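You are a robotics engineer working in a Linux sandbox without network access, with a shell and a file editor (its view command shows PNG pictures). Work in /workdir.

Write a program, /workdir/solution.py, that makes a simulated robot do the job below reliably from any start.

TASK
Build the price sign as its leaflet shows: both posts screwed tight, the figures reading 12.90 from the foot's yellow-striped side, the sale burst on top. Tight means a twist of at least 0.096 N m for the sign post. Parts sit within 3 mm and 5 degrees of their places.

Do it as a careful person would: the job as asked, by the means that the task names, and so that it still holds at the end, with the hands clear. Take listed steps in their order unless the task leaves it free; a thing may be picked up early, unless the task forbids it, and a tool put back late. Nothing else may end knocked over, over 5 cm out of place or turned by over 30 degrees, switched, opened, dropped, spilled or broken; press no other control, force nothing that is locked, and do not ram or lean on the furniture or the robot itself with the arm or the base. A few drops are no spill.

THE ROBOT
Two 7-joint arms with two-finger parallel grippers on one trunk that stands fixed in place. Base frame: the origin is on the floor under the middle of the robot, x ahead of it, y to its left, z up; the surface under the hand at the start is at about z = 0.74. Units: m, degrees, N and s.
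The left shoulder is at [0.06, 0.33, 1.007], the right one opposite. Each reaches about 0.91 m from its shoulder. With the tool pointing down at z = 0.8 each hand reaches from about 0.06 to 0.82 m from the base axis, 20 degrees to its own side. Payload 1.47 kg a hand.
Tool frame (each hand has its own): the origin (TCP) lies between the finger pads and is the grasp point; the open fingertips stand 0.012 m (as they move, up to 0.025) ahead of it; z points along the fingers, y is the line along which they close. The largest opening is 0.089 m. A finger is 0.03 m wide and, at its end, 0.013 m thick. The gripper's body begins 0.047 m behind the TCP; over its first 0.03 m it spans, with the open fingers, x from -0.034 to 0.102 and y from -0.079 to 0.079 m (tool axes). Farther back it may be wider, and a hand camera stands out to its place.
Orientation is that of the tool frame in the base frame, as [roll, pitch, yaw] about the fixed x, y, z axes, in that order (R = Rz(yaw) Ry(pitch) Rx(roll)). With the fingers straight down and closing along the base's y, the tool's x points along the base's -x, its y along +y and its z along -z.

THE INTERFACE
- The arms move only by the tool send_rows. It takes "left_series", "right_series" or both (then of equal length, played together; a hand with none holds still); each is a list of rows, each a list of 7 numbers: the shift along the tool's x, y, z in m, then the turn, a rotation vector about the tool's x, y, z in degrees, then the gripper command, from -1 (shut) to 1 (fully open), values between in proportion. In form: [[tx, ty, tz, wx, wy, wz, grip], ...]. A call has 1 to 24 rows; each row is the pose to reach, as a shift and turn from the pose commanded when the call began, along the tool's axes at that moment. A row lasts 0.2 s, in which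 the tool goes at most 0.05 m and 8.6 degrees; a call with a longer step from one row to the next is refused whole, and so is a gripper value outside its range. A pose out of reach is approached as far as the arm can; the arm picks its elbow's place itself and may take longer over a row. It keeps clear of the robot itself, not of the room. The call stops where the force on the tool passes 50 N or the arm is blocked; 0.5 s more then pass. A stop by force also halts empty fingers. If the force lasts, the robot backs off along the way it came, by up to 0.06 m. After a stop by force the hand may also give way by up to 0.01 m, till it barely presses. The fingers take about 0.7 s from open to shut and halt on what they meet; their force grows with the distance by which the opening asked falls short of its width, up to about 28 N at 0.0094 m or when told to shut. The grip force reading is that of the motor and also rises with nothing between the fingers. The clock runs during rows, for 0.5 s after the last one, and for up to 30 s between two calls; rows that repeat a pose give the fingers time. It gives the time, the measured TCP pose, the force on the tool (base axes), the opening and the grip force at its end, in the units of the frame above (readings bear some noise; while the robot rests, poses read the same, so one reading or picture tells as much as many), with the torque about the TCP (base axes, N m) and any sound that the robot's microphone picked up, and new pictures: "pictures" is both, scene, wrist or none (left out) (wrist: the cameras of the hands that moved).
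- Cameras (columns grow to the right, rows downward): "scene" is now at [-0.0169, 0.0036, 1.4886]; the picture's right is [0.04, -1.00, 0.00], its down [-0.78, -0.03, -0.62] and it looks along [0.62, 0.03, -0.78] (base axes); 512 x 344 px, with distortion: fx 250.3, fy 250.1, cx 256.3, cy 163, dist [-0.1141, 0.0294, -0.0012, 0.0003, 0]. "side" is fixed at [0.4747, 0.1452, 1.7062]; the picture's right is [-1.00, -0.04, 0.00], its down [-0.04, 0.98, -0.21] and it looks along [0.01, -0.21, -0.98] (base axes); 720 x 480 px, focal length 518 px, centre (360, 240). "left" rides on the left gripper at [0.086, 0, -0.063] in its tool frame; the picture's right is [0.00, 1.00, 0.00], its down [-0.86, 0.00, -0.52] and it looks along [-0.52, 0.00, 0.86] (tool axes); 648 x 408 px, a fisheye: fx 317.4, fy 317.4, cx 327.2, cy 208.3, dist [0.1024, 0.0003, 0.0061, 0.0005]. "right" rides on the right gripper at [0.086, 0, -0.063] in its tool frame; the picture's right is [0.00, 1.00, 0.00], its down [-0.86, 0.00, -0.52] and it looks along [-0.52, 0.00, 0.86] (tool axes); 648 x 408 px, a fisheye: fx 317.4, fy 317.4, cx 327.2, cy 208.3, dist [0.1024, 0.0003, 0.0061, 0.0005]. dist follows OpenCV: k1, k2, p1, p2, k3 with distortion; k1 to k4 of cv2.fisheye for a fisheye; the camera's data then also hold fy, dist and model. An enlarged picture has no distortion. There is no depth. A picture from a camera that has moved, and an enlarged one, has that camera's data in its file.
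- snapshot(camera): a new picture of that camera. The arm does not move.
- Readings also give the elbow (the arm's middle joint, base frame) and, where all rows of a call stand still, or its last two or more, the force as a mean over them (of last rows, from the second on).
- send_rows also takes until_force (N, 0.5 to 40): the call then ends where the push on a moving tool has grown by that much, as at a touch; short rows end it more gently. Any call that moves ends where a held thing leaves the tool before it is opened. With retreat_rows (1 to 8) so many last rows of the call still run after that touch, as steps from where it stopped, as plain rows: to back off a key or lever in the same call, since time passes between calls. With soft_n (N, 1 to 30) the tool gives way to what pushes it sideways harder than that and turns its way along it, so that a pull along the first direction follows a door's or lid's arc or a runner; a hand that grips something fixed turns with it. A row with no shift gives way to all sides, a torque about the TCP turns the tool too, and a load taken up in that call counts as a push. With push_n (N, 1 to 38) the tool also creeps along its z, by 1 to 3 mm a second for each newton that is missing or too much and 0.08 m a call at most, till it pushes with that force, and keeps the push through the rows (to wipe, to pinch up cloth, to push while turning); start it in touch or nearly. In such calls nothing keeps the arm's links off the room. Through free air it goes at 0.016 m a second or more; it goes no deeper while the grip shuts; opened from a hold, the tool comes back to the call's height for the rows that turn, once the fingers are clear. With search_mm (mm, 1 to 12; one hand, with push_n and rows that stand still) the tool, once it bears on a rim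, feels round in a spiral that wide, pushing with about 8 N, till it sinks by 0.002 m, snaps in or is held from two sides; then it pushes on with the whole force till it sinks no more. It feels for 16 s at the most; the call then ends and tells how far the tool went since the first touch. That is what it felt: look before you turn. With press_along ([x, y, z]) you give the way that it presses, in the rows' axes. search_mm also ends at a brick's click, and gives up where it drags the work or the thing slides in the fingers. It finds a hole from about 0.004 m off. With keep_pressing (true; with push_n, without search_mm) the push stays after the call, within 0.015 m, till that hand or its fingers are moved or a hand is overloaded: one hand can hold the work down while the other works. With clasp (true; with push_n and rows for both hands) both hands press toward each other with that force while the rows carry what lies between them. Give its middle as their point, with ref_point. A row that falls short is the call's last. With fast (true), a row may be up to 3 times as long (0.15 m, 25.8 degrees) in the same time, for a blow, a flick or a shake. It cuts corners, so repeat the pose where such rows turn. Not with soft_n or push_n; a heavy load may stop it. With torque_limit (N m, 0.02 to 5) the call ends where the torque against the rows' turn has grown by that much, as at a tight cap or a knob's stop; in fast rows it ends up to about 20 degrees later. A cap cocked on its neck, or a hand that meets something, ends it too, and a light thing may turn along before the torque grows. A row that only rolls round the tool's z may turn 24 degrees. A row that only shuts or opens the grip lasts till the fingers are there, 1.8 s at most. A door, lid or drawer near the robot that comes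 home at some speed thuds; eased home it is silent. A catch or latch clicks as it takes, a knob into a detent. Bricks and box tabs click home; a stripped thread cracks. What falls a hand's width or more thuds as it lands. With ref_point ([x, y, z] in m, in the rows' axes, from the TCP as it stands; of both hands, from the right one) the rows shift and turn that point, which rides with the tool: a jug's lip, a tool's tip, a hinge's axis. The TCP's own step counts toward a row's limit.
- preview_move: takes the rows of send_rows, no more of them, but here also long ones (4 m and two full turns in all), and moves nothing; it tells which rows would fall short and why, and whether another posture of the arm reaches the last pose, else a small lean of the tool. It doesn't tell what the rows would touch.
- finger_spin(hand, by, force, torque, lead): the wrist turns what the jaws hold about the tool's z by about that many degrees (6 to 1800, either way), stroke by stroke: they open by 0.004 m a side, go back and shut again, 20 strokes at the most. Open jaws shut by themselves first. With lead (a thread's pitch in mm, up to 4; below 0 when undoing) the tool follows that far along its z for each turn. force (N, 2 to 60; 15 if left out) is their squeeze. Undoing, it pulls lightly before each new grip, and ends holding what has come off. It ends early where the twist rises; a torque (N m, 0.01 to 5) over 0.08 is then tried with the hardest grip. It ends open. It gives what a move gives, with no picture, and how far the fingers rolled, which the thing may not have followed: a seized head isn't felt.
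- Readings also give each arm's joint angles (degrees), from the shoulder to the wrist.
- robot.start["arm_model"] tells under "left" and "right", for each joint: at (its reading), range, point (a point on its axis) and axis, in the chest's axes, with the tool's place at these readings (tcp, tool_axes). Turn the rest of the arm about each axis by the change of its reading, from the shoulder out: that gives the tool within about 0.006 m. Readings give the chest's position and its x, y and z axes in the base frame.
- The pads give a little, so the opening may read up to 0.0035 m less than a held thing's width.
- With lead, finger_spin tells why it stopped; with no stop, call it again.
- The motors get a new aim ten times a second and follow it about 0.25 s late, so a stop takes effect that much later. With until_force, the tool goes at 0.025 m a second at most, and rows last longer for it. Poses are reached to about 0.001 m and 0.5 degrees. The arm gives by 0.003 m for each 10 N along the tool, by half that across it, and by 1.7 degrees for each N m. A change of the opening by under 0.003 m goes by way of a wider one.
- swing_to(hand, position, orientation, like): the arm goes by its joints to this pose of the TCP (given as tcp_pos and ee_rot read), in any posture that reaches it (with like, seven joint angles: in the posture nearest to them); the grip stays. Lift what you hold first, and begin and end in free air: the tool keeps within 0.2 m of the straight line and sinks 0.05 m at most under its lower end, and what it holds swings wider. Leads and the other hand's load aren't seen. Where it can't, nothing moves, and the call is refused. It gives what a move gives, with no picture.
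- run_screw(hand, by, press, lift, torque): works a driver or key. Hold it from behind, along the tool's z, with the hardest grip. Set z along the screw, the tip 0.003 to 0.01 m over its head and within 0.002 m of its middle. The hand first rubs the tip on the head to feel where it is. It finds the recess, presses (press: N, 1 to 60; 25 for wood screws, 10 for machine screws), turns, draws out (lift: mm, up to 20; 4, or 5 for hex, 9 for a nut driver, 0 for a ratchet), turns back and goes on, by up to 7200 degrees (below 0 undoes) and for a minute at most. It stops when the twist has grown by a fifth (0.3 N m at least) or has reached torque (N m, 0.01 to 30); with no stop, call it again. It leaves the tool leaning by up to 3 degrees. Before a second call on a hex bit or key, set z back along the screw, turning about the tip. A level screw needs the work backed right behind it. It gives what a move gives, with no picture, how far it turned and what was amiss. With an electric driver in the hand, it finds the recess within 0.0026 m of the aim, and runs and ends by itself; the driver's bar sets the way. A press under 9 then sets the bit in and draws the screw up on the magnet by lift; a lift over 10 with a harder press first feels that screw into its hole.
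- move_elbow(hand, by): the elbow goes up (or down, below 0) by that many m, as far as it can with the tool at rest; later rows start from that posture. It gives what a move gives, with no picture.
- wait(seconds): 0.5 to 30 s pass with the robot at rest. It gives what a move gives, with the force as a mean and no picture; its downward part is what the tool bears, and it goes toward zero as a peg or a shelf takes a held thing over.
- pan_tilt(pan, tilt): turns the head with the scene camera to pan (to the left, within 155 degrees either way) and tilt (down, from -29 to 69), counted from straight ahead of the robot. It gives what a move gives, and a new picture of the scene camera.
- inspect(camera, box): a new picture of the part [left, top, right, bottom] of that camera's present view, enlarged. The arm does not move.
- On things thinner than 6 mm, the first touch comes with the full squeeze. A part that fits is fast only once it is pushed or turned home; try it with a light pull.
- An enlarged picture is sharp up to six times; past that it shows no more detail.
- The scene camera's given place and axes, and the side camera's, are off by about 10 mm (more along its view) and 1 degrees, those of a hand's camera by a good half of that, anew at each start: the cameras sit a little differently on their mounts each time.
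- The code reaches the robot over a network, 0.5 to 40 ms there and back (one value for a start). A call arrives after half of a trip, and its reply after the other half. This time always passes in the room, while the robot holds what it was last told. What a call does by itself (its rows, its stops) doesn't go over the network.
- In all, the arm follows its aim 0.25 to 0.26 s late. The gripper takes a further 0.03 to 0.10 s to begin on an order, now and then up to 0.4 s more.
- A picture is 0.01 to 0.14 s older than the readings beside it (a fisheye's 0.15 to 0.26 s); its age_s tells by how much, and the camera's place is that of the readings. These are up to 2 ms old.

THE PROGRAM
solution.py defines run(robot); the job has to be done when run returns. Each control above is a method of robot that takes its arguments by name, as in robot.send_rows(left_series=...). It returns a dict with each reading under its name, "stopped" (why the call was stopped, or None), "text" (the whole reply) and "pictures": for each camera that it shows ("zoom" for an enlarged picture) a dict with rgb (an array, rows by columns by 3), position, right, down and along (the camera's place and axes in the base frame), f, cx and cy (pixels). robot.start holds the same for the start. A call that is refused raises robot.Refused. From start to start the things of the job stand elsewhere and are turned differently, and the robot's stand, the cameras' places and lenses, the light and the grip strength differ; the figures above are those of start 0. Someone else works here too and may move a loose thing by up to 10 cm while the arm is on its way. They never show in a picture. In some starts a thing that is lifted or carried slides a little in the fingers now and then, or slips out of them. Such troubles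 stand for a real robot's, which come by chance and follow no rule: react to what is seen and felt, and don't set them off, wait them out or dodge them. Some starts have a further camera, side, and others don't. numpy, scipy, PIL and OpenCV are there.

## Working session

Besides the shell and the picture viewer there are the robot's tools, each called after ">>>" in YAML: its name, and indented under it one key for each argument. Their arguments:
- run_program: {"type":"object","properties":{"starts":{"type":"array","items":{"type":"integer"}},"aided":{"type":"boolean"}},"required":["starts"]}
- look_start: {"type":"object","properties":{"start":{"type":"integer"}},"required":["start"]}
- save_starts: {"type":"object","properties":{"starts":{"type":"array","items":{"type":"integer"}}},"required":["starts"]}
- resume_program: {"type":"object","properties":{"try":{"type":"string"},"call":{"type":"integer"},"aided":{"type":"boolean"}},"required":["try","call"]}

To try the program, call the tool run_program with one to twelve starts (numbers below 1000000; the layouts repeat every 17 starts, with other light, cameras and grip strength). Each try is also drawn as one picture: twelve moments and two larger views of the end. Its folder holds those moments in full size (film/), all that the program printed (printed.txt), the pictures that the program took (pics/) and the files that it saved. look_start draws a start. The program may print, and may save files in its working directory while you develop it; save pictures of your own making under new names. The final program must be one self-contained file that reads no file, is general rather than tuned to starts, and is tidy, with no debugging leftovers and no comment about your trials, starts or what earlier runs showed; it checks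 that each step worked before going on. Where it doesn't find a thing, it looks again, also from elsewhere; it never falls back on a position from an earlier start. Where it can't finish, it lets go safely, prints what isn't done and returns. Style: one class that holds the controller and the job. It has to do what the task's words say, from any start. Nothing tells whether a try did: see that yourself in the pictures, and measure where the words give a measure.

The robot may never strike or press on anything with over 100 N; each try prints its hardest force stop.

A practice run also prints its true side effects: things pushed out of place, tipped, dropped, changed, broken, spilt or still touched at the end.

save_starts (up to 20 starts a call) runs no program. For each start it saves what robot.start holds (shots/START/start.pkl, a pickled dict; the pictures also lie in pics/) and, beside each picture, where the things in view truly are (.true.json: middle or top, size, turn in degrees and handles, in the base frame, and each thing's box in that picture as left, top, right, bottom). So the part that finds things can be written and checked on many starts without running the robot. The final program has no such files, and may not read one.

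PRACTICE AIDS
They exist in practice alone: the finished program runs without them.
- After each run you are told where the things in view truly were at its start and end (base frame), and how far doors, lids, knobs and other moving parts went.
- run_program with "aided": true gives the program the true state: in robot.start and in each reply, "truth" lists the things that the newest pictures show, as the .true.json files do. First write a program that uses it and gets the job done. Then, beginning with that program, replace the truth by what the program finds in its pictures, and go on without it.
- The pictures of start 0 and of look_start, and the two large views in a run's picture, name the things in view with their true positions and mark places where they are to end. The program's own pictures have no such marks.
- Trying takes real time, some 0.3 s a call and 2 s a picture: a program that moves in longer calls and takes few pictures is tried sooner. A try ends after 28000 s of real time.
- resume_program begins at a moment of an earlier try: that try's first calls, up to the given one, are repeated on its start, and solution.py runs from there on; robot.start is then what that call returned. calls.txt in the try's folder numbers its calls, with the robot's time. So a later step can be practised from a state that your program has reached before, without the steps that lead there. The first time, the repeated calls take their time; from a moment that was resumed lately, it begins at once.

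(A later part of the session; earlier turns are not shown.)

```bash
cd /workdir && cat ctl.py eye.py
```

```text
from see import *


class Controller:
    def __init__(self, robot):
        self.robot = robot
        self.now = robot.start
        chest = np.array(self.now["chest position"])
        self.arms = {hand: Record(
            at=np.array(model["at"]), range=np.array(model["range"]), points=model["point"] + chest,
            axes=model["axis"] / np.linalg.norm(model["axis"], axis=1, keepdims=True), tcp=model["tcp"] + chest,
            tool=Rotation.from_matrix(np.transpose(model["tool_axes"])).as_matrix())
            for hand, model in robot.start["arm_model"].items()}
        self.lenses = {camera: Record(f=picture["f"], centre=np.array([picture["cx"], picture["cy"]]), size=picture["rgb"].shape[1::-1])
                       for camera, picture in robot.start["pictures"].items()}
        self.mounts = {camera: np.eye(4) for camera in ("scene", *HANDS)}
        self.opening = dict.fromkeys(HANDS, FULL_OPENING)
        self.hand = self.load = self.head = self.overview = None
        self.things, self.steps = [], []

    # Moving the arms

    def call(self, name, **arguments):
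        reply = getattr(self.robot, name)(**arguments)
        if "left_tcp_pos" in reply:
            self.now = reply
        if self.load and abs(self.reading("gripper_width") - self.load.width) > 0.0038:
            part, self.load = self.load.part, None
            part.lost = True
            raise Mishap(f"the {part.kind.name} slipped out of the fingers")
        return reply

    def reading(self, name, hand=None):
        return np.array(self.now[f"{hand or self.hand}_{name}"])

    def tool(self, hand=None):
        pose = shift(*self.reading("tcp_pos", hand))
        pose[:3, :3] = Rotation.from_euler("xyz", self.reading("ee_rot", hand), degrees=True).as_matrix()
        return pose

    def rows(self, path, **options):
        """Sends the poses as rows; returns why the call was stopped, if it was."""
        back, grip = inverse(self.tool()), 2 * self.opening[self.hand] / FULL_OPENING - 1
        series = [[float(v) for v in (*(back @ pose)[:3, 3], *turn_of(back @ pose), grip)] for pose in path]
        return self.call("send_rows", **{self.hand + "_series": series}, **options)["stopped"]

    def line(self, goal, step=0.02, **options):
        path = between(self.tool(), goal, step) + [goal]
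        for first in range(0, len(path), 24):
            stopped = self.rows(path[first:first + 24], **options)
            if stopped:
                return stopped
        return None

    def rise(self, height):
        self.line(shift(z=height) @ self.tool(), 0.01)

    def settle(self, goal):
        """Goes straight to the goal and takes out what error is left."""
        for _ in range(3):
            distance, angle = gap(self.tool(), goal)
            if distance < 0.0006 and angle < 0.5:
                break
            self.line(goal, 0.012)

    def jaws(self, opening):
        self.opening[self.hand] = min(opening, FULL_OPENING)
        self.rows([self.tool()] * 2)
        return self.reading("gripper_width")

    def swing(self, goal):
        """Goes to the goal by the joints, or straight where the arm finds no such way."""
        angles = arm_solve(self.arms[self.hand], goal[None])[0][0]
        orientation = Rotation.from_matrix(goal[:3, :3]).as_euler("xyz", degrees=True)
        try:
            self.call("swing_to", hand=self.hand, position=goal[:3, 3].tolist(), orientation=orientation.tolist(), like=angles.tolist())
            self.rows([self.tool()])
        except self.robot.Refused:
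            self.line(goal)

    def travel(self, goal):
        """Takes the hand to the goal, as high over the things on the table as is needed."""
        arm, start = self.arms[self.hand], self.tool()

        def raised(pose, rise):
            inward = (arm.points[0] - pose[:3, 3]) * (1, 1, 0)
            return shift(*inward * max(0, rise - 0.04) * 0.6) @ shift(z=rise) @ pose

        def room(rises):
            first, last = raised(start, rises[0]), raised(goal, rises[1])
            ends, spare = arm_solve(arm, np.array([first, last]))
            if spare[1] < 0 or (rises[0] and spare[0] < 0):
                return -1
            if not rises[0]:
                ends[0] = self.reading("joint angles")
            legs = arm_solve(arm, np.array(between(start, first, 0.02) + between(goal, last, 0.02)))[0]
            on_arc, on_legs = (np.min(self.clearance(self.hand, angles, self.opening[self.hand], load=self.load))
                               for angles in (np.linspace(*ends, 40), legs))
            return min(on_arc, on_legs + 0.02)

        rooms = {}
        for rises in sorted(product((0, 0.04, 0.09, 0.15), repeat=2), key=sum):
            rooms[rises] = room(rises)
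            if rooms[rises] > 0.025:
                break
        rises = max(rooms, key=lambda rises: rooms[rises] - 0.02 * sum(rises))
        if rises[0]:
            self.line(raised(start, rises[0]))
        self.swing(raised(goal, rises[1]))
        if rises[1]:
            self.line(goal)
        distance, angle = gap(self.tool(), goal)
        if distance > 0.015 or angle > 6:
            raise Mishap(f"the {self.hand} hand did not get there")

    def rest_pose(self, hand):
        side = 1 if hand == "left" else -1
        return hand_pose((0.25, 0.36 * side, 1.08), -120 * side)

    def park(self):
        if gap(self.tool(), self.rest_pose(self.hand))[0] > 0.02:
            self.travel(self.rest_pose(self.hand))

    def use(self, hand):
        """Makes this the working hand; the other one gets out of the way."""
        if hand != self.hand:
            self.park()
        self.hand = hand

    # Room and reach

    def others(self, *parts):
        """The things whose places are known, without these and without what the hand holds."""
        parts += (self.load.part,) if self.load else ()
        return [thing for thing in self.things if not thing.lost and not any(thing is part for part in parts)]

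    def distances(self, points, without=(), table=True):
        """Distance of each point from the table and the things on it."""
        nearest = points[..., 2] - TABLE if table else np.full(points.shape[:-1], np.inf)
        for thing in self.others(*without):
            near = np.linalg.norm(points - middle_of(thing), axis=-1) < thing.kind.radius + 0.11
            local = apply(inverse(thing.pose), points[near])[:, None]
            beyond = np.maximum(thing.kind.boxes[:, 0] - local, local - thing.kind.boxes[:, 1])
            nearest[near] = np.minimum(nearest[near], np.linalg.norm(np.maximum(beyond, 0), axis=-1).min(1))
        return nearest

    def clearance(self, hand, angles, opening, target=None, load=None):
        """For each posture, the room round the fingers and their load, and round the hand and arm."""
        joints, _, tools = arm_chain(self.arms[hand], angles)
        fingers, body = hand_spheres(opening)
        if load:
            corners = apply(inverse(load.grasp), load.part.kind.corners)
            fingers = np.vstack([fingers, np.c_[corners, np.zeros(len(corners))]])
        near, far = (balls[:, :3] @ tools[:, :3, :3].transpose(0, 2, 1) + tools[:, None, :3, 3] for balls in (fingers, body))
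        share = np.linspace(0, 1, 6)[:, None]
        forearm = joints[:, 3:4] * (1 - share) + joints[:, 5:6] * share
        return ((self.distances(near, [target]) - fingers[:, 3]).min(1),
                np.minimum((self.distances(far) - body[:, 3]).min(1), self.distances(forearm).min(1) - 0.07))

    def strain(self, hand, poses, opening, target=None, margin=0.0):
        """What it costs to put the tool at each pose: endless where it is out of reach or would collide."""
        angles, spare = arm_solve(self.arms[hand], poses)
        cost, reached = np.full(len(poses), np.inf), spare > 0
        if reached.any():
            fingers, body = np.array(self.clearance(hand, angles[reached], opening, target)) - margin
            tight = ramp(fingers, 0.004, 0) + 2 * ramp(body, 0.03, 0) ** 2 + ramp(spare[reached], 25, 0) ** 2
            cost[reached] = np.where((fingers > 0) & (body > 0.002), tight, np.inf)
        return cost
from ctl import *


class Eyes(Controller):
    # Taking pictures

    def turn_head(self, pan, tilt):
        picture = self.call("pan_tilt", pan=pan, tilt=tilt)["pictures"]["scene"]
        self.head = shift(*picture["position"])
        self.head[:3, :3] = Rotation.from_matrix(np.transpose([picture[axis] for axis in ("right", "down", "along")])).as_matrix()

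    def robot_solids(self, hand, camera):
        """Solids that enclose what the camera can see of this arm."""
        fingers, body = hand_spheres(self.reading("gripper_width", hand))
        groups = [fingers[fingers[:, 1] * side > 0] for side in (-1, 1)] + [ball[None] for ball in body if camera != hand or ball[0] < 0.05]
        rays = np.array([ray for ray in product((-1, 0, 1), repeat=3) if any(ray)])
        rays = 1.15 * rays / np.linalg.norm(rays, axis=1, keepdims=True)
        solids = [apply(self.tool(hand), np.vstack([ball[:3] + ball[3] * rays for ball in group])) for group in groups]
        if camera == "scene":
            joints = arm_chain(self.arms[hand], self.reading("joint angles", hand)[None])[0][0]
            solids += [np.vstack([joints[k] + 0.075 * rays for k in link]) for link in ((1, 3), (3, 5))]
        return solids

    def view(self, camera, point, radius):
        """An enlarged picture of what lies within the radius of the point."""
        pose = (self.head if camera == "scene" else self.tool(camera) @ HAND_CAMERA) @ self.mounts[camera]
        lens, local = self.lenses[camera], apply(inverse(pose), point)
        aside = np.hypot(*local[:2]) + 1e-9
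        angle = np.arctan2(aside, local[2])
        half = max(45, lens.f * np.arctan(radius / np.linalg.norm(local)))
        pixel = np.clip(lens.centre + lens.f * angle * (1 + 0.15 * angle ** 2) * local[:2] / aside, 0, lens.size)
        box = [int(edge) for corner in (pixel - half, pixel + half) for edge in np.clip(corner, 0, lens.size)]
        picture = self.call("inspect", camera=camera, box=box)["pictures"]["zoom"]
        rgb = np.ascontiguousarray(picture["rgb"], np.uint8)
        view = Record(rgb=rgb, tints=tints(rgb), camera=pose, f=picture["f"], centre=np.array([picture["cx"], picture["cy"]]))
        solids = [solid for hand in HANDS if camera in ("scene", hand) for solid in self.robot_solids(hand, camera)]
        ahead = [project(view, solid) for solid in solids if apply(inverse(pose), solid)[:, 2].min() > 0.01]
        view.free = cv2.erode(~silhouette(rgb.shape[:2], ahead), np.ones((5, 5)), borderValue=0)
        return view

    def views_of(self, thing, count, distance=0.21, radius=None, taken=()):
        """Pictures of the thing by the working hand, from sides that differ from each other and from those taken."""
        point, eyes = middle_of(thing), [view.camera[:3, 3] for view in taken]
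        poses = np.array([view_pose(point, *way, distance) for way in product(range(0, 360, 20), (48, 60, 72))])
        cameras = (poses @ HAND_CAMERA)[:, :3, 3]
        marks = apply(thing.pose, np.vstack([solid for solids in looks_of(thing.kind, thing.pose).values() for solid in solids]))
        costs = self.strain(self.hand, poses, FULL_OPENING, margin=0.025)
        for index in np.flatnonzero(np.isfinite(costs)):
            costs[index] += 5 * hidden(cameras[index], marks, self.others(thing)).mean()
        views = []
        front = 1.5 * ramp((cameras - point) @ thing.pose[:3, 1] / distance, -0.5, -0.2) * (thing.kind is TILE)
        while len(views) < count and np.isfinite(costs).any():
            alike = sum(3 * ramp((cameras - point) @ (eye - point) / np.linalg.norm(eye - point) / distance, 0.45, 1) ** 2 for eye in eyes)
            index = np.argmin(costs + (alike if eyes else front) + np.array([gap(self.tool(), pose)[1] for pose in poses]) / 400)
            costs[index] = np.inf
            self.travel(poses[index])
            if self.opening[self.hand] < FULL_OPENING:
                self.jaws(FULL_OPENING)
            views.append(self.view(self.hand, point, radius or thing.kind.radius + 0.05))
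            eyes.append(cameras[index])
        return views

    # Finding things

    def guesses(self, views, thing, point, radius, step, count, heights=(0,)):
        """Likely poses of the thing within the radius of the point, best first."""
        kind, found = thing.kind, []
        tints_shown = set(kind.looks)
        known = [other for other in self.others(thing) if other.kind is LEAFLET or tints_shown & set(other.kind.looks) and other.kind is not FOOT]
        pitch = min(15, np.degrees(6 * step / kind.radius))
        for attitude, height in product(kind.attitudes, heights):
            poses = [shift(*point[:2], TABLE + height) @ turn(z=a) @ attitude for a in np.arange(0, 360, pitch)]
            for _, pose in search(views, kind, poses, radius, step, known, count):
                spot = pose @ inverse(attitude)
                found += search(views, kind, [spot @ turn(z=a * pitch / 2) @ attitude for a in range(-3, 4)], 7 * step, 0.6 * step, known)
        return sorted(found, key=lambda guess: -guess[0])

    def head_guesses(self, thing, least):
        """Likely poses of the thing as the head sees it: looking ahead, then to either side."""
        for pan, side in ((0, 0), (25, 0.25), (-25, -0.25)):
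            self.turn_head(pan, 48)
            point = np.array([0.55, side, TABLE])
            for score, pose in self.guesses([self.view("scene", point, 0.6)], thing, point, 0.45, 0.004, 3)[:3]:
                if score > least:
                    yield pose

    def spot(self, thing, least=0.45):
        """Takes the thing's place from the head's overview, or from a new look if that doesn't show it."""
        thing.lost = True
        score, thing.pose = self.guesses([self.overview], thing, (0.55, 0), 0.45, 0.004, 3)[0]
        if score < least:
            thing.pose = next(self.head_guesses(thing, 0.8 * least), None)
        if thing.pose is None:
            raise Mishap(f"the {thing.kind.name} is not to be seen")
        thing.lost = False

    def calibrate(self, hand):
        """Finds how the hand's camera sits on its mount, from pictures of the foot, the rail and the rack."""
        self.use(hand)
        marks, views = [self.foot, self.rail, self.rack], []
        for thing, count, distance in ((self.rack, 3, 0.22), (self.rail, 1, 0.3), (self.foot, 1, 0.32), (self.foot, 2, 0.23)):
            views += self.views_of(thing, count, distance, 0.65 * distance, views[-1:])
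        before = self.foot.pose[:3, 3] + self.rail.pose[:3, 3]
        self.mounts[hand] = self.mounts[hand] @ adjust(views, marks[:2], self.others(), ON_TABLE, (80, 60, 40, 24), mount_spread=(7, 7, 7, 0.4, 0.4, 0.4))
        self.rack.pose = shift(*(self.foot.pose[:3, 3] + self.rail.pose[:3, 3] - before) / 2) @ self.rack.pose
        self.mounts[hand] = self.mounts[hand] @ adjust(views, marks, self.others(), ON_TABLE, (30, 20, 12, 6, 3, 3), mount_spread=(7, 7, 7, 1, 1, 1))
        if min(agreement(views, thing, self.others())[0] for thing in marks) < 0.5:
            self.mounts[hand] = np.eye(4)
            raise Mishap("the pictures of the table disagree")
        return views

    def read_rack(self, views):
        """The figure on each tile of the rack; the rack is turned so that its front is the printed side."""
        readings = []
        for flip in RACK.flips:
            poses = [self.rack.pose @ flip @ shift(x, 0, HOLDER_FLOOR) for x in RACK_SLOTS]
            table = np.array([[legibility(views, pose, figure, self.others()) for pose in poses] for figure in STROKES])
            rows, columns = linear_sum_assignment(-table)
            readings.append((min(score for figure, score in zip(STROKES, table[rows, columns]) if figure in SOCKETS),
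                             {figure: poses[column] for figure, column in zip(STROKES, columns)}))
        score, poses = max(readings, key=lambda reading: reading[0])
        if score < 0.55:
            raise Mishap("the figures cannot be read")
        return poses

    def survey(self):
        """Finds all things on the table and calibrates the three cameras on them."""
        def thing(kind, pose=None, **traits):
            self.things.append(Record(kind=kind, pose=pose, lost=pose is None, placed=False, **traits))
            return self.things[-1]

        for self.hand in HANDS:
            self.park()
        self.things = []
        self.turn_head(0, 48)
        self.overview = self.view("scene", (0.55, 0, TABLE), 0.6)
        self.leaflet, self.rack, self.foot, self.rail, self.stand, self.holder = map(thing, (LEAFLET, FULL_RACK, FOOT, RAIL, FULL_STAND, FULL_HOLDER))
        for found in self.things:
            self.spot(found, 0.25 if found is self.holder else 0.45)
        views = [view for hand in HANDS[::-1] for view in self.calibrate(hand)]
        marks = [self.foot, self.rail, self.rack]
        for chosen, reaches in ((marks[:2], (24, 16, 10)), (marks, (6, 4, 3))):
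            self.mounts["scene"] = self.mounts["scene"] @ adjust([self.overview], chosen, self.others(), (0,) * 6, reaches, mount_spread=(7, 7, 12, 1, 1, 1))
        self.spot(self.leaflet)
        adjust([self.overview], [self.leaflet], self.others(), ON_TABLE, (4, 3))
        self.spot(self.stand)
        self.spot(self.holder, 0.25)
        for found in (self.holder, self.stand):
            self.locate(found)
        self.park()
        self.turn_head(0, 48)
        views += [self.view("scene", apply(self.rack.pose, (x, 0, 0.04)), 0.12) for x in (-0.1, 0.1)]
        self.tiles = {figure: thing(TILE, pose, figure=figure) for figure, pose in self.read_rack(views).items()}
        self.posts = [thing(POST, self.holder.pose @ shift(x, 0, HOLDER_FLOOR)) for x in PEGS]
        self.burst = thing(BURST, self.stand.pose @ shift(z=HOLDER_FLOOR))
        self.rack.kind, self.holder.kind, self.stand.kind = RACK, HOLDER, STAND

    def seat_of(self, part):
        return part.base.pose @ part.seat

    def berths(self, part):
        """The free places of the part's holder."""
        holder, places = {TILE.name: (self.rack, RACK_SLOTS), POST.name: (self.holder, PEGS),
                          BURST.name: (self.stand, [0])}.get(part.kind.name, (self.rack, []))
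        spots = [holder.pose @ shift(x, 0, HOLDER_FLOOR) for x in places]
        return [spot for spot in spots if all(np.linalg.norm(middle_of(other) - apply(spot, other.kind.middle)) > 0.02
                                              for other in self.others(part) if other.kind is part.kind)]

    def sockets(self, part):
        """All places that hold the part upright: in its holder, and in the sign as far as that is built."""
        like = [step for step in self.steps if step.kind is part.kind and (step is part or not step.placed)]
        seats = [self.seat_of(step) for step in like if step.base is self.foot or step.base.placed]
        return self.berths(part) + seats + [shift(z=THREAD) @ seat for seat in seats if part.kind is POST]

    def fit(self, views, thing, start, reaches):
        """The thing's outline fitted to the views from this start, and set into the place or on the level that it is at."""
        kind, others, trial = thing.kind, self.others(thing), Record(kind=thing.kind, pose=start)
        if not kind.grasps:
            adjust(views, [trial], others, ON_TABLE, reaches)
        else:
            standing_post = kind is POST and start[2, 2] > 0.7
            adjust(views, [trial], others, ANYHOW[:3] + (0,) * 3 if standing_post else ANYHOW, reaches)
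            if kind is POST:
                trial.pose = unrolled(trial.pose)
            places = [place @ flip for place in self.sockets(thing) for flip in kind.flips if sits(kind, trial.pose, place @ flip)]
            if places:
                trial.pose = min(places, key=lambda place: np.linalg.norm(place[:3, 3] - trial.pose[:3, 3]))
                adjust(views, [trial], others, (2, 2, 0, kind.play, 0, kind is RAIL), (8, 4, 3), trial.pose)
            elif (level := levelled(kind, trial.pose)) is not None:
                trial.pose = level
                adjust(views, [trial], others, (3, 3, 0, 0, 0, 0 if standing_post else 3), (4, 3))
        trial.share, trial.evidence = agreement(views, trial, others)
        return trial

    def accept(self, views, thing, trial):
        """Takes over the measured pose; a tile is turned the way that its figure shows."""
        thing.pose, thing.lost = trial.pose, False
        if thing.kind is TILE:
            scores = [legibility(views, trial.pose @ flip, thing.figure, self.others(thing)) for flip in TILE.flips]
            thing.pose = trial.pose @ TILE.flips[np.argmax(np.add(scores, (0.02, 0, 0, 0)))]
        if thing is self.foot:
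            for part in self.steps:
                part.pose = self.seat_of(part) if part.placed else part.pose

    def examine(self, thing):
        """Measures the thing from close by; False if it isn't near where it was thought to be."""
        views = self.views_of(thing, 2)
        if len(views) < 2:
            self.use(HANDS[self.hand == "left"])
            views = self.views_of(thing, 2)
        if not views:
            return False
        best = self.fit(views, thing, thing.pose, (24, 12, 6, 3))
        if best.share < 0.6 or thing.lost:
            views += self.views_of(thing, 1, 0.24, thing.kind.radius + 0.09, views)
            point = middle_of(thing)
            starts = [pose for _, pose in self.guesses(views, thing, point, 0.06, 0.002, 2, (0, 0.016) if thing.kind.grasps else (0,))[:6]]
            starts += [place for place in self.sockets(thing) if np.linalg.norm(place[:3, 3] - point) < 0.15]
            trials = [self.fit(views, thing, start, (36, 24, 16, 10, 6, 3)) for start in [thing.pose] + starts]
            best = max(trials, key=lambda trial: trial.evidence)
        if best.share < 0.42:
            return False
        self.accept(views, thing, best)
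        return True

    def sweep_guesses(self, thing):
        """Likely poses of the thing in pictures that the hands take of the whole work area."""
        for v, u in product((0.22, 0.07), (0, -0.17, 0.17, 0.34)):
            spot = Record(kind=TILE, pose=self.rack.pose @ shift(u, v))
            self.use(min(HANDS, key=lambda hand: np.linalg.norm(self.arms[hand].points[0] - spot.pose[:3, 3])))
            for view in self.views_of(spot, 2, 0.3, 0.2):
                for score, pose in self.guesses([view], thing, spot.pose[:3, 3], 0.16, 0.0025, 1)[:2]:
                    if score > 0.35:
                        yield pose

    def locate(self, thing):
        """Measures the thing; if it isn't where it was, looks for it with the head and then with the hands."""
        if not thing.lost and self.examine(thing):
            return
        thing.lost, thing.placed = True, False
        last = thing.pose
        self.park()
        for guesses in (self.head_guesses(thing, 0.35), [last], self.sweep_guesses(thing)):
            for thing.pose in guesses:
                if self.examine(thing):
                    return
        raise Unfinished(f"the {thing.kind.name} cannot be found")

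    def confirm(self, thing):
        """Checks, in a picture from where the hand is, that the thing has stayed in its place, and refines that."""
        view = self.view(self.hand, middle_of(thing), thing.kind.radius + 0.04)
        trial, others = Record(kind=thing.kind, pose=thing.pose), self.others(thing)
        adjust([view], [trial], others, (4, 4, 0, 0, 0, 2))
        if agreement([view], trial, others)[0] < 0.4:
            return False
        self.accept([view], thing, trial)
        return True

    def gauge(self, camera):
        """Measures how far the held part has slid and turned between the fingers; False if the picture doesn't show it."""
        load, tool = self.load, self.tool()
        held = Record(kind=load.part.kind, pose=tool @ inverse(load.grasp))
        views, trials = [self.view(camera, middle_of(held), held.kind.radius + 0.04)], []
        swivels = not (held.kind is POST and held.pose[2, 2] > 0.7)
        for slide, angle in product((0, 0.007, 0.014, 0.021), (0, -12, 12) if swivels else (0,)):
            trial = Record(kind=held.kind, pose=shift(z=-slide) @ tool @ turn(y=angle) @ inverse(load.grasp))
            axes = tool @ turn(y=np.degrees(np.arctan2(-tool[2, 0], -tool[2, 2])))
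            adjust(views, [trial], self.others(), (1.5, 0, 6, 0, 6 * swivels, 0), axes=axes)
            trial.share, trial.evidence = agreement(views, trial, self.others())
            trials.append(trial)
        best = max(trials, key=lambda trial: trial.evidence + 2 * (trial is trials[0]))
        if best.share > 0.5:
            load.grasp = inverse(best.pose) @ tool
        return best.share > 0.5
```

```bash
cd /workdir && cat job.py
```

```text
from eye import *


class Job(Eyes):
    # Planning

    def bare(self, points):
        """Which points lie over the table's plain wood, or over a part that stood on it at the start."""
        wood = cv2.morphologyEx(self.overview.tints["wood"], cv2.MORPH_CLOSE, cv2.getStructuringElement(cv2.MORPH_ELLIPSE, (21, 21)))
        return sample(wood, project(self.overview, points * (1, 1, 0) + (0, 0, TABLE))) > 0.5

    def table_rests(self, part, attitude, count):
        """Poses in which the part has room on the bare table."""
        spots = np.array([shift(x, y, TABLE) for x, y in product(np.arange(0.3, 0.76, 0.02), np.arange(-0.36, 0.37, 0.02))])
        spots = spots[(self.distances(spots[:, :3, 3], [part], table=False) > 0.04) & self.bare(spots[:, :3, 3])[:, 0]]
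        poses = (spots[:, None] @ np.array([turn(z=yaw_of(self.rack.pose) + a) @ attitude for a in range(0, 360, 30)])).reshape(-1, 4, 4)
        low, high = part.kind.corners.min(0), part.kind.corners.max(0)
        marks = np.array(list(product(*(np.linspace(a, b, int((b - a) / 0.025) + 2) for a, b in zip(low, high)))))
        points = marks @ poses[:, :3, :3].transpose(0, 2, 1) + poses[:, None, :3, 3]
        room = self.distances(points, [part], table=False).min(1)
        outward = points - points.mean(1, keepdims=True)
        fringe = points + 0.02 * outward / np.linalg.norm(outward[..., :2] + 1e-9, axis=2, keepdims=True)
        poses = poses[(room > 0.028) & self.bare(fringe).all(1)]
        return list(poses[np.random.default_rng(0).permutation(len(poses))[:count]])

    def rests(self, part):
        """Places where the part can be put down in order to take it anew, and whether each is a socket."""
        kind = part.kind
        berths = [berth @ turn(z=a) for berth in self.berths(part) for a in (kind.turns if kind is POST else (0, 180))]
        loose = []
        if kind is RAIL or kind is POST:
            loose = self.table_rests(part, kind.attitudes[0], 150 if kind is RAIL else 40)
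        elif kind is TILE and part.pose[2, 2] < 0.7:
            loose = [pose for flip in kind.flips[::2] for pose in self.table_rests(part, kind.attitudes[1] @ flip, 25)]
        return [(pose, True) for pose in berths] + [(pose, False) for pose in loose]

    def grasp_costs(self, part, poses, grasps):
        """Cost, by pose of the part, hand and grasp, of holding it there and of lifting it clear."""
        tools = np.array(poses)[:, None] @ np.array([grasp.pose for grasp in grasps])
        costs = np.full((len(poses), len(HANDS), len(grasps)), np.inf)
        lost, part.lost = part.lost, True
        for (index, hand), (width, firm) in product(enumerate(HANDS), {(grasp.width, grasp.firm) for grasp in grasps}):
            chosen = np.array([(grasp.width, grasp.firm) == (width, firm) for grasp in grasps]) & (tools[..., 2, 2] < -0.1)
            for rise in (0, part.kind.depth + HOVER):
                if chosen.any():
                    cost = self.strain(hand, shift(z=rise) @ tools[chosen], width + 0.016, margin=0 if firm else -0.0015)
                    costs[:, index][chosen] = cost + (costs[:, index][chosen] if rise else 0)
                    chosen[chosen] = np.isfinite(cost)
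        part.lost = lost
        return costs + 4 * (1 - np.abs(tools[:, None, :, 2, 2]))

    def plan(self, part, relay=True, aside=False):
        """The cheapest first move towards the part's seat: straight there, or to a rest on the way."""
        kind = part.kind
        grasps = kind.grasps + ([Record(pose=self.load.grasp, width=self.load.width, firm=self.load.firm)] if self.load else [])
        takes = [part.pose]
        if kind is RAIL:
            takes += [part.pose @ shift(z=0.03) @ turn(x=a) @ shift(z=-0.028) for a in (-16, -8, 8, 16)]
        take = self.grasp_costs(part, takes, grasps)
        take[1:] += 3
        if self.load:
            take[:] = np.inf
            take[0, HANDS.index(self.hand), -1] = 0
        goals = [(self.seat_of(part) @ turn(z=a), True) for a in kind.turns]
        costs = self.grasp_costs(part, [pose for pose, _ in goals], grasps) + [0 if grasp.firm else np.inf for grasp in grasps]
        final = not aside and np.isfinite(take.min(0) + costs.min(0)).any()
        if not final and relay and (rests := self.rests(part)):
            holding, onward = self.grasp_costs(part, [pose for pose, _ in rests], grasps), costs.min(0)
            if self.load:
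                onward[:, -1] = np.inf
            for _ in range(3):
                goals, costs = rests, holding + (holding + onward).min((1, 2), keepdims=True) + 5
                onward = np.minimum(onward, costs.min(0))
        total = costs + take.min(0)
        goal, hand, grasp = np.unravel_index(total.argmin(), total.shape)
        return Record(cost=total.min(), hand=HANDS[hand], grasp=grasps[grasp], take=inverse(part.pose) @ takes[take[:, hand, grasp].argmin()],
                      goal=goals[goal][0], socket=goals[goal][1], final=final)

    def spin_pose(self, hand, post):
        """Where the hand has room to turn a quarter each way round the seated post, and at what cost."""
        poses = np.array([self.seat_of(post) @ pinch((0, 0, 0.024), a, 0) for a in range(0, 360, 10)])
        costs = self.strain(hand, poses, 0.03, post)
        windows = np.max([np.roll(costs, k) for k in range(-9, 10)], 0) + costs
        return windows.min(), poses[windows.argmin()]

    def hardship(self, foot_pose):
        """How hard the posts and the burst would be to fit with the foot standing there."""
        before = [(thing, thing.pose) for thing in self.things]
        self.foot.pose = foot_pose
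        cost = sum(min(self.spin_pose(hand, post)[0] for hand in HANDS) for post in self.posts)
        for part in self.steps[:-1]:
            part.pose = self.seat_of(part)
        if np.isfinite(cost):
            cost += self.plan(self.burst, relay=False).cost
        for thing, pose in before:
            thing.pose = pose
        return cost

    def stretch(self, foot_pose):
        """The larger of the studs' distances from the nearer shoulder."""
        return max(min(np.linalg.norm((apply(foot_pose, (x, 0, 0)) - arm.points[0])[:2]) for arm in self.arms.values()) for x in STUDS)

    def pulls(self):
        """Ways to draw the foot along by a stud; it trails behind the hand like a cart."""
        rim = np.array([(x, y, 0.005) for x in np.linspace(-0.1, 0.1, 11) for y in np.linspace(-0.045, 0.045, 5)])

        def room(pose, *without):
            return self.distances(apply(pose, rim), (self.foot, *without), table=False).min()

        least = min(0.012, room(self.foot.pose) - 0.001)
        for stud, heading in product(STUDS, range(0, 360, 15)):
            way, pose, blocked = turn(z=heading)[:3, 0], self.foot.pose, False
            grips = np.array([hand_pose((0, 0, 0), heading + side) for side in (-90, 90)])
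            for length in np.arange(0.015, 0.14, 0.015):
                swerve = np.degrees(0.015 * (way @ pose[:3, 1]) / FOOT_TRAIL) * np.sign(stud)
                pose = shift(*way * 0.015) @ pose @ shift(x=stud) @ turn(z=swerve) @ shift(x=-stud)
                if room(pose, self.rail) < least:
                    break
                blocked = blocked or room(pose) < least
                yield Record(stud=(stud, 0, FOOT_TOP + FINGERTIP + 0.002), way=way * length, grips=grips, pose=pose,
                             blocked=blocked, cost=10 * length + 1.5 * blocked + 200 * max(0, self.stretch(pose) - 0.68))

    def best_pull(self):
        found = []
        for pull in sorted(self.pulls(), key=lambda pull: pull.cost):
            grips = shift(*apply(self.foot.pose, pull.stud)) @ pull.grips
            costs = np.array([self.strain(hand, grips, 0.03) + self.strain(hand, shift(*pull.way) @ grips, 0.008, self.foot)
                              for hand in HANDS])
            if np.isfinite(costs).any():
                hand, side = np.unravel_index(costs.argmin(), costs.shape)
                pull.hand, pull.grip = HANDS[hand], pull.grips[side]
                pull.cost += min(20, self.hardship(pull.pose))
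                found.append(pull)
                if len(found) == 24:
                    break
        return min(found, key=lambda pull: pull.cost, default=None)

    # Handling the parts

    def grip(self, thing, grasp_at, width):
        """Comes down on the thing and shuts the fingers on it; grasp_at gives the tool's pose for the thing as it stands."""
        self.jaws(width + 0.016)
        self.travel(shift(z=0.055) @ grasp_at())
        if thing in (self.foot, self.rail) and not self.confirm(thing):
            raise Mishap(f"the {thing.kind.name} has been moved")
        goal = grasp_at()
        self.settle(shift(z=0.03) @ goal)
        if self.line(goal, 0.005, until_force=4):
            self.rise(0.001)
        else:
            self.settle(goal)
        if gap(self.tool(), goal)[0] > 0.005 or abs(self.jaws(0) - width) > 0.003:
            raise Mishap(f"the fingers missed the {thing.kind.name}")

    def take(self, part, move):
        self.grip(part, lambda: part.pose @ move.take @ move.grasp.pose, move.grasp.width)
        self.load = Record(part=part, grasp=move.grasp.pose, width=move.grasp.width, firm=move.grasp.firm)
        self.rise(part.kind.depth + HOVER)
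        if not move.grasp.firm:
            self.gauge(self.hand)

    def show_to_head(self):
        """Turns the held part's face to the head camera, which measures how it lies in the fingers."""
        self.turn_head(0, 48)
        load, held = self.load, self.tool() @ inverse(self.load.grasp)
        sight = (self.head[:3, 3] - held[:3, 3]) * (1, 1, 0)
        ways = list(product((0, 0.08, 0.16), range(0, 360, 20)))
        poses = np.array([shift(*held[:3, 3] + back * sight + (0, 0, 0.03)) @ turn(z=a) for back, a in ways])
        costs = self.strain(self.hand, poses @ load.grasp, load.width, margin=0.01)
        costs += 4 * np.abs(poses[:, :3, 0] @ sight / np.linalg.norm(sight)) ** 2 + [5 * back + gap(held, pose)[1] / 200 for (back, _), pose in zip(ways, poses)]
        for index in np.argsort(costs)[:9:4]:
            if np.isfinite(costs[index]):
                self.travel(poses[index] @ load.grasp)
                if self.gauge("scene"):
                    return

    def lower(self, part, move, place):
        """Lets the held part down into the place; returns whether it is safely there."""
        goal = place @ self.load.grasp
        depth = part.kind.depth if move.socket else 0
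        home = THREAD if part.kind is POST and move.final else 0

        def height():
            return self.tool()[2, 3] - goal[2, 3] - home

        above = shift(z=depth + 0.003) @ goal
        if not self.line(above, 0.005, until_force=3):
            self.settle(above)
            self.line(shift(z=-0.006) @ goal, 0.002, until_force=3)
        touched = height()
        if not move.socket or abs(touched) < 0.002:
            return True
        stopped = self.rows([self.tool()] * 2, push_n=6, search_mm=4, press_along=(-self.tool()[2, :3]).tolist())
        if part.kind is RAIL:
            return abs(height()) < 0.002
        return "sank" in (stopped or "") and (touched - height() > depth - home - 0.003 or -0.002 < height() < (depth - home) / 2)

    def put(self, part, move):
        """Carries the held part to the move's goal and lets go of it there."""
        edge_on = self.load.firm and part.kind in (TILE, BURST)
        turned = inverse(self.seat_of(part)) @ move.goal

        def place():
            return self.seat_of(part) @ turned if move.final else move.goal

        for attempt in range(4):
            self.travel(shift(z=part.kind.depth + HOVER) @ place() @ self.load.grasp)
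            if move.final and not self.confirm_base(part):
                raise Mishap(f"the {part.base.kind.name} has been moved")
            if not edge_on:
                self.gauge(self.hand)
            self.settle(shift(z=part.kind.depth + HOVER) @ place() @ self.load.grasp)
            if self.lower(part, move, place()):
                break
            self.rise(part.kind.depth + HOVER)
            if edge_on:
                self.show_to_head()
        else:
            raise Mishap(f"the {part.kind.name} does not go in")
        part.pose, width, self.load = place(), self.load.width, None
        self.jaws(width + 0.012)
        if part.kind is POST and move.final:
            self.screw(part)
        self.rise(0.06)

    def confirm_base(self, part):
        """Measures the foot again, and the rail if the part goes on that."""
        return self.confirm(self.foot) and (part.base is self.foot or self.confirm(self.rail))

    def screw(self, post):
        """Turns the post, which stands between the open fingers, till it is tight."""
        pose = self.spin_pose(self.hand, post)[1]
        self.swing(shift(*self.tool()[:3, 3] - pose[:3, 3]) @ pose)
        for _ in range(2):
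            stopped = self.call("finger_spin", hand=self.hand, by=1440, lead=1.25, torque=0.14)["stopped"]
            post.tight = "torque" in (stopped or "")
            if post.tight:
                break

    def judge(self, part):
        """Notes whether the part, as last measured, is in its place in the sign."""
        flips = [UPRIGHT] if part.kind is TILE else part.kind.flips
        part.placed = any(sits(part.kind, part.pose, self.seat_of(part) @ flip) for flip in flips)
        if part.kind is POST:
            part.placed = part.placed and part.tight

    def advance(self, part, aside=False):
        """Moves the part into its seat, or one step towards it."""
        if not self.load:
            if not part.lost:
                self.use(self.plan(part, aside=aside).hand)
            self.locate(part)
            self.judge(part)
            if part.placed:
                return
        move = self.plan(part, aside=aside)
        if np.isinf(move.cost):
            raise Unfinished(f"the {part.kind.name} cannot be brought to its place")
        self.use(move.hand)
        if not self.load:
            self.take(part, move)
        self.put(part, move)
        if move.final:
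            self.locate(part)
            self.judge(part)

    def draw_foot_near(self):
        """Draws the foot a step towards the robot if the arms could not work on it; returns whether it may stay."""
        if self.hardship(self.foot.pose) < 6 and self.stretch(self.foot.pose) < 0.7:
            return True
        pull = self.best_pull()
        if pull is None:
            return True
        if pull.blocked:
            self.things.append(Record(kind=FOOT, pose=pull.pose, lost=False))
            try:
                self.advance(self.rail, aside=True)
            finally:
                self.things.pop()
            return False
        self.use(pull.hand)
        self.grip(self.foot, lambda: shift(*apply(self.foot.pose, pull.stud)) @ pull.grip, 0.008)
        self.line(shift(*pull.way) @ self.tool(), 0.006)
        self.jaws(0.03)
        self.rise(0.05)
        self.foot.pose = pull.pose
        self.locate(self.foot)
        return False

    def recover(self):
        """After a mishap: frees the fingers, and measures the foot again."""
        if not self.load:
            self.jaws(self.reading("gripper_width") + 0.014)
            self.rise(0.05)
            self.locate(self.foot)

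    def lay_out(self):
        """Gives each part its seat, and lists the parts in the leaflet's order."""
        figures = [self.tiles[figure] for figure in SOCKETS]
        for post, x in zip(self.posts, STUDS):
            post.base, post.seat, post.tight = self.foot, shift(x, 0, FOOT_TOP), False
        self.rail.base, self.rail.seat = self.foot, shift(z=FOOT_TOP + POST_BODY)
        for part, x in zip(figures + [self.burst], [*SOCKETS.values(), 0]):
            part.base, part.seat = self.rail, shift(x, 0, SOCKET_FLOOR)
        self.steps = self.posts + [self.rail] + figures + [self.burst]

    def build(self):
        self.hand = HANDS[0]
        self.survey()
        self.lay_out()
        settled = False
        for _ in range(40):
            try:
                if not settled:
                    settled = self.draw_foot_near()
                    continue
                part = next((part for part in self.steps if not part.placed), None)
                if part is None:
                    break
                self.advance(part)
            except Mishap as mishap:
                self.log("MISHAP", mishap)
                self.recover()
        self.park()
```

```bash
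cd /workdir && cat devjob.py dv.py solution.py show.py
```

```text
"""Development wrapper: logs, compares with the truth when there is one, and keeps the vision inputs."""
import os
os.environ['OMP_NUM_THREADS']='1'
from job import *
import job,pickle,time,traceback,copy
cv2.setNumThreads(1)
np.set_printoptions(precision=1,suppress=True,linewidth=200)
NAMES={'5':'five','9':'nine','1':'one','0':'zero','7':'seven','2':'two'}
KEY={'foot':'sign foot','rail':'figure rail','post':'sign post','burst':'sale burst'}
def nm(t): return t.kind.name+getattr(t,'figure','')
def pz(p): return f"{(p[:3,3]*1000).round(1)} yaw {yaw_of(p):.1f} z{p[2,:3].round(2).tolist()}"
def mixin(Base):
  class Dev(Base):
    def __init__(s,robot):
        s.f=open('log.txt','w'); s.fresh=[]; s.ncall=0; s.nsnap=0; s.lastviews=[]; super().__init__(robot)
    def log(s,*a): print(f"{s.now['t']:.0f} c{s.ncall} [{time.process_time():.0f}]",*a,file=s.f,flush=True)
    def call(s,name,**a):
        rb=s.robot
        class P:
            Refused=rb.Refused
            def __getattr__(p,n):
                def f(**k):
                    s.ncall+=1
                    try: r=getattr(rb,n)(**k)
                    except rb.Refused as e: s.log('  ! REFUSED',n,str(e)[:200]); raise
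                    if r.get('pictures'): s.fresh=r.get('truth') or []
                    extra=[l[:150] for l in r['text'].split('\n') if not l.startswith(('t:','left','right','chest','head')) and 'as much as was asked' not in l]
                    if n not in('inspect','snapshot','pan_tilt') and extra: s.log('  !',n,extra)
                    return r
                return f
        s.robot=P()
        try: return super().call(name,**a)
        finally: s.robot=rb
    def vs(s,t,pose=None):
        pose=t.pose if pose is None else pose
        k=f'figure {NAMES[t.figure]} tile' if t.kind is TILE and hasattr(t,'figure') else KEY.get(t.kind.name)
        c=[x for x in s.fresh if x['name']==k]
        if not c: return ''
        m=apply(pose,t.kind.middle); x=min(c,key=lambda x:np.linalg.norm(x['centre']-m)); d=(m-x['centre'])*1000
        if abs(pose[2,2])>.9: d=d@turn(z=yaw_of(pose))[:3,:3]
        sym=360 if t.kind in(TILE,FOOT) else 180
        dy=0 if t.kind is POST else (yaw_of(pose)-x['yaw']+sym/2)%sym-sym/2
        return f"| err {d} {dy:.1f} tilt {x['tilt']} z{x['foot_top_z']}"+(' <<<<<' if np.linalg.norm(d)>2.5 else '')
    def snap(s,tag,views,thing):
        s.nsnap+=1; os.makedirs('snap',exist_ok=True)
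        vv=[Record(jpg=cv2.imencode('.png',v.rgb)[1],free=cv2.imencode('.png',v.free)[1],camera=v.camera,f=v.f,centre=v.centre) for v in views]
        st={k:v for k,v in s.__dict__.items() if k not in('robot','f','overview','now','lastviews')}
        st['now']={k:v for k,v in s.now.items() if k!='pictures'}
        pickle.dump(dict(tag=tag,views=vv,thing=thing,state=st),open(f'snap/{s.nsnap:03d}_{tag}_{nm(thing).replace(" ","")}.pkl','wb')); return s.nsnap
    def view(s,*a):
        v=super().view(*a); s.lastviews.append(v); return v
    def traced(s,tag,thing,f):
        s.lastviews=[]; before=(thing.pose,thing.lost,s.load and s.load.grasp); r=f(); after=(thing.pose,thing.lost,s.load and s.load.grasp)
        thing.pose,thing.lost=before[:2]
        if s.load: s.load.grasp=before[2]
        n=s.snap(tag,s.lastviews,thing)
        thing.pose,thing.lost=after[:2]
        if s.load: s.load.grasp=after[2]
        return r,n
    def spot(s,t,*a):
        super().spot(t,*a); s.log('spot',nm(t),pz(t.pose),s.vs(t))
    def calibrate(s,h):
        v,n=s.traced('cal',s.foot,lambda:super(Dev,s).calibrate(h)); m=s.mounts[h]
        s.log('cal',n,h,len(v),m[:3,3]*1000,turn_of(m).round(2).tolist(),[round(agreement(v,t,s.others())[0],2) for t in(s.foot,s.rail,s.rack)],s.vs(s.foot),s.vs(s.rail)); return v
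    def read_rack(s,v):
        r=super().read_rack(v); s.log('rack',{f:(round(apply(inverse(s.rack.pose),p[:3,3])[0]/.067+2.5),round(legibility(v,p,f,s.others()),2)) for f,p in r.items()},'head',s.mounts['scene'][:3,3]*1000,turn_of(s.mounts['scene'])); return r
    def examine(s,t):
        r,n=s.traced('exam',t,lambda:super(Dev,s).examine(t))
        s.log('exam',n,nm(t),s.hand[0],r,len(s.lastviews),'share %.2f'%agreement(s.lastviews,t,s.others(t))[0] if s.lastviews else '',pz(t.pose),s.vs(t)); return r
    def confirm(s,t):
        p=t.pose; r,n=s.traced('conf',t,lambda:super(Dev,s).confirm(t))
        s.log('conf',n,nm(t),r,'share %.2f'%agreement(s.lastviews,t,s.others(t))[0],'moved %.1f %.1f'%(gap(p,t.pose)[0]*1000,gap(p,t.pose)[1]),s.vs(t)); return r
    def gauge(s,c):
        t=s.load.part; g=s.load.grasp; r,n=s.traced('gauge',t,lambda:super(Dev,s).gauge(c)); d=g@inverse(s.load.grasp); p=s.tool()@inverse(s.load.grasp)
        s.log('gauge',n,nm(t),c,r,'share %.2f'%agreement(s.lastviews,Record(kind=t.kind,pose=p),s.others())[0],d[:3,3]*1000,turn_of(d),s.vs(t,p)); return r
    def take(s,t,m):
        s.log('TAKE',nm(t),m.hand,'cost %.1f'%m.cost,'final' if m.final else 'rest '+pz(m.goal),'firm' if m.grasp.firm else 'side','lean %.0f'%np.degrees(np.arccos(min(1,-m.grasp.pose[2,2])))); super().take(t,m)
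    def jaws(s,o):
        w=super().jaws(o)
        if o==0: s.log('  shut',w,s.reading('wrist_force'))
        return w
    def line(s,g,*a,**k):
        r=super().line(g,*a,**k)
        if r and 'until_force' in k: s.log('  touch %.1f above aim'%(1000*(s.tool()[2,3]-g[2,3])))
        return r
    def lower(s,t,m,p):
        g=p@s.load.grasp; r=super().lower(t,m,p); s.log('  lower',nm(t),r,'off',(s.tool()-g)[:3,3]@p[:3,:3]*1000); return r
    def judge(s,t):
        super().judge(t)
        if t.placed: s.log('PLACED',nm(t))
    def best_pull(s):
        p=super().best_pull(); s.log('PULL',s.hardship(s.foot.pose),s.stretch(s.foot.pose),p and (p.hand,p.way*1000,p.blocked,round(p.cost,1))); return p
    def go(s,f):
        try: f()
        except Exception as e: s.log('EXC',traceback.format_exc()); print('EXC',repr(e))
        s.log('END',[nm(p) for p in s.steps if not p.placed])
  return Dev
Dev=mixin(Job)
"""development helpers"""
import sys; sys.path.insert(0,'/workdir')
from geo import *
import pickle,glob,json,time
from show import montage
np.set_printoptions(precision=3,suppress=True,linewidth=200)
def tool(now,h):
    p=shift(*now[h+'_tcp_pos']); p[:3,:3]=Rotation.from_euler('xyz',now[h+'_ee_rot'],degrees=True).as_matrix(); return p
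def cam(p):
    C=shift(*p['position']); C[:3,:3]=Rotation.from_matrix(np.array([p['right'],p['down'],p['along']]).T).as_matrix(); return C
def layout(s):
    T={}
    for f in glob.glob(f'/workdir/shots/{s%17}/pics/*.true.json'):
        for t in json.load(open(f))['things']: T[t['name']]=t
    return T
from see import *
def mkview(pic,camera,name='scene'):
    free=np.zeros(pic['rgb'].shape[:2],np.uint8); free[4:-4,4:-4]=255
    return Record(rgb=pic['rgb'],f=pic['f'],centre=np.array([pic['cx'],pic['cy']]),camera=camera,tints=tints(pic['rgb']),free=free,name=name)
def scenes():
    out=[]
    for d in sorted(glob.glob('/workdir/runs/01[123]_*')):
        f=sorted(glob.glob(d+'/pics/*zoom.png'))[0]; p=json.load(open(f[:-3]+'json')); p['rgb']=np.ascontiguousarray(cv2.imread(f)[:,:,::-1])
        out.append((int(d.split('start')[1]),p))
    return out
def draw(view,things,im=None,col=(0,255,255)):
    im=view.rgb.copy() if im is None else im
    for t in things:
        for solids in t.kind.looks.values():
            p,n=outline(view,[apply(t.pose,s) for s in solids])
            if len(p):
                for u in project(view,p): cv2.circle(im,(int(u[0]*8),int(u[1]*8)),6,col,-1,cv2.LINE_AA,3)
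    return im
def drawe(view,part,others=(),reach=6,im=None,k=1):
    im=view.rgb.copy() if im is None else im
    e=edges(view,part,[o for o in others if o is not part],reach)
    if not len(e): return im
    u=project(view,e[:,:3]); n=project(view,e[:,:3]+1e-9*e[:,3:6])-u; n/=np.linalg.norm(n,axis=1,keepdims=True)+1e-30
    for a,b,o,c in zip(u,n,e[:,6],e[:,7]):
        cv2.circle(im,tuple(np.int32(a*8).tolist()),int(10*k),(0,255,0) if c>.25 and abs(o)<2 else (0,255,255) if c>.25 else (255,0,255),-1,cv2.LINE_AA,3)
        if c>.25: cv2.line(im,tuple(np.int32(a*8).tolist()),tuple(np.int32((a+b*o)*8).tolist()),(255,255,255),1,cv2.LINE_AA,3)
    return im
import sys; sys.path.insert(0,'/workdir')
from devjob import *
def run(robot):
    d=Dev(robot); d.go(d.build)
import sys,pickle,cv2,numpy as np
def montage(ims,cols,w,out):
    L=[]
    for name,im in ims:
        im=np.ascontiguousarray(im[:,:,::-1]); k=w/im.shape[1]; im=cv2.resize(im,(w,int(im.shape[0]*k)),interpolation=cv2.INTER_AREA if k<1 else cv2.INTER_CUBIC)
        cv2.putText(im,str(name),(5,16),0,0.5,(0,255,255),1); L.append(im)
    rows=[]
    for i in range(0,len(L),cols):
        r=L[i:i+cols]; h=max(a.shape[0] for a in r)
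        r=[np.pad(a,((0,h-a.shape[0]),(0,0),(0,0))) for a in r]; r+=[r[0]*0]*(cols-len(r)); rows.append(np.hstack(r))
    cv2.imwrite(out,np.vstack(rows))
if __name__=='__main__':
    out,cols,w,tags=sys.argv[1],int(sys.argv[2]),int(sys.argv[3]),sys.argv[4].split(',')
    ims=[]
    for d in sys.argv[5:]:
        for i,r in enumerate(pickle.load(open(f'/workdir/runs/{d}/rec.pkl','rb'))):
            if r['tag'] in tags or tags==['all'] or str(i) in tags: ims.append((f"{d[-7:]} {i} {r['tag']}",r['pic']['rgb']))
    montage(ims,cols,w,'/workdir/my/'+out)
```

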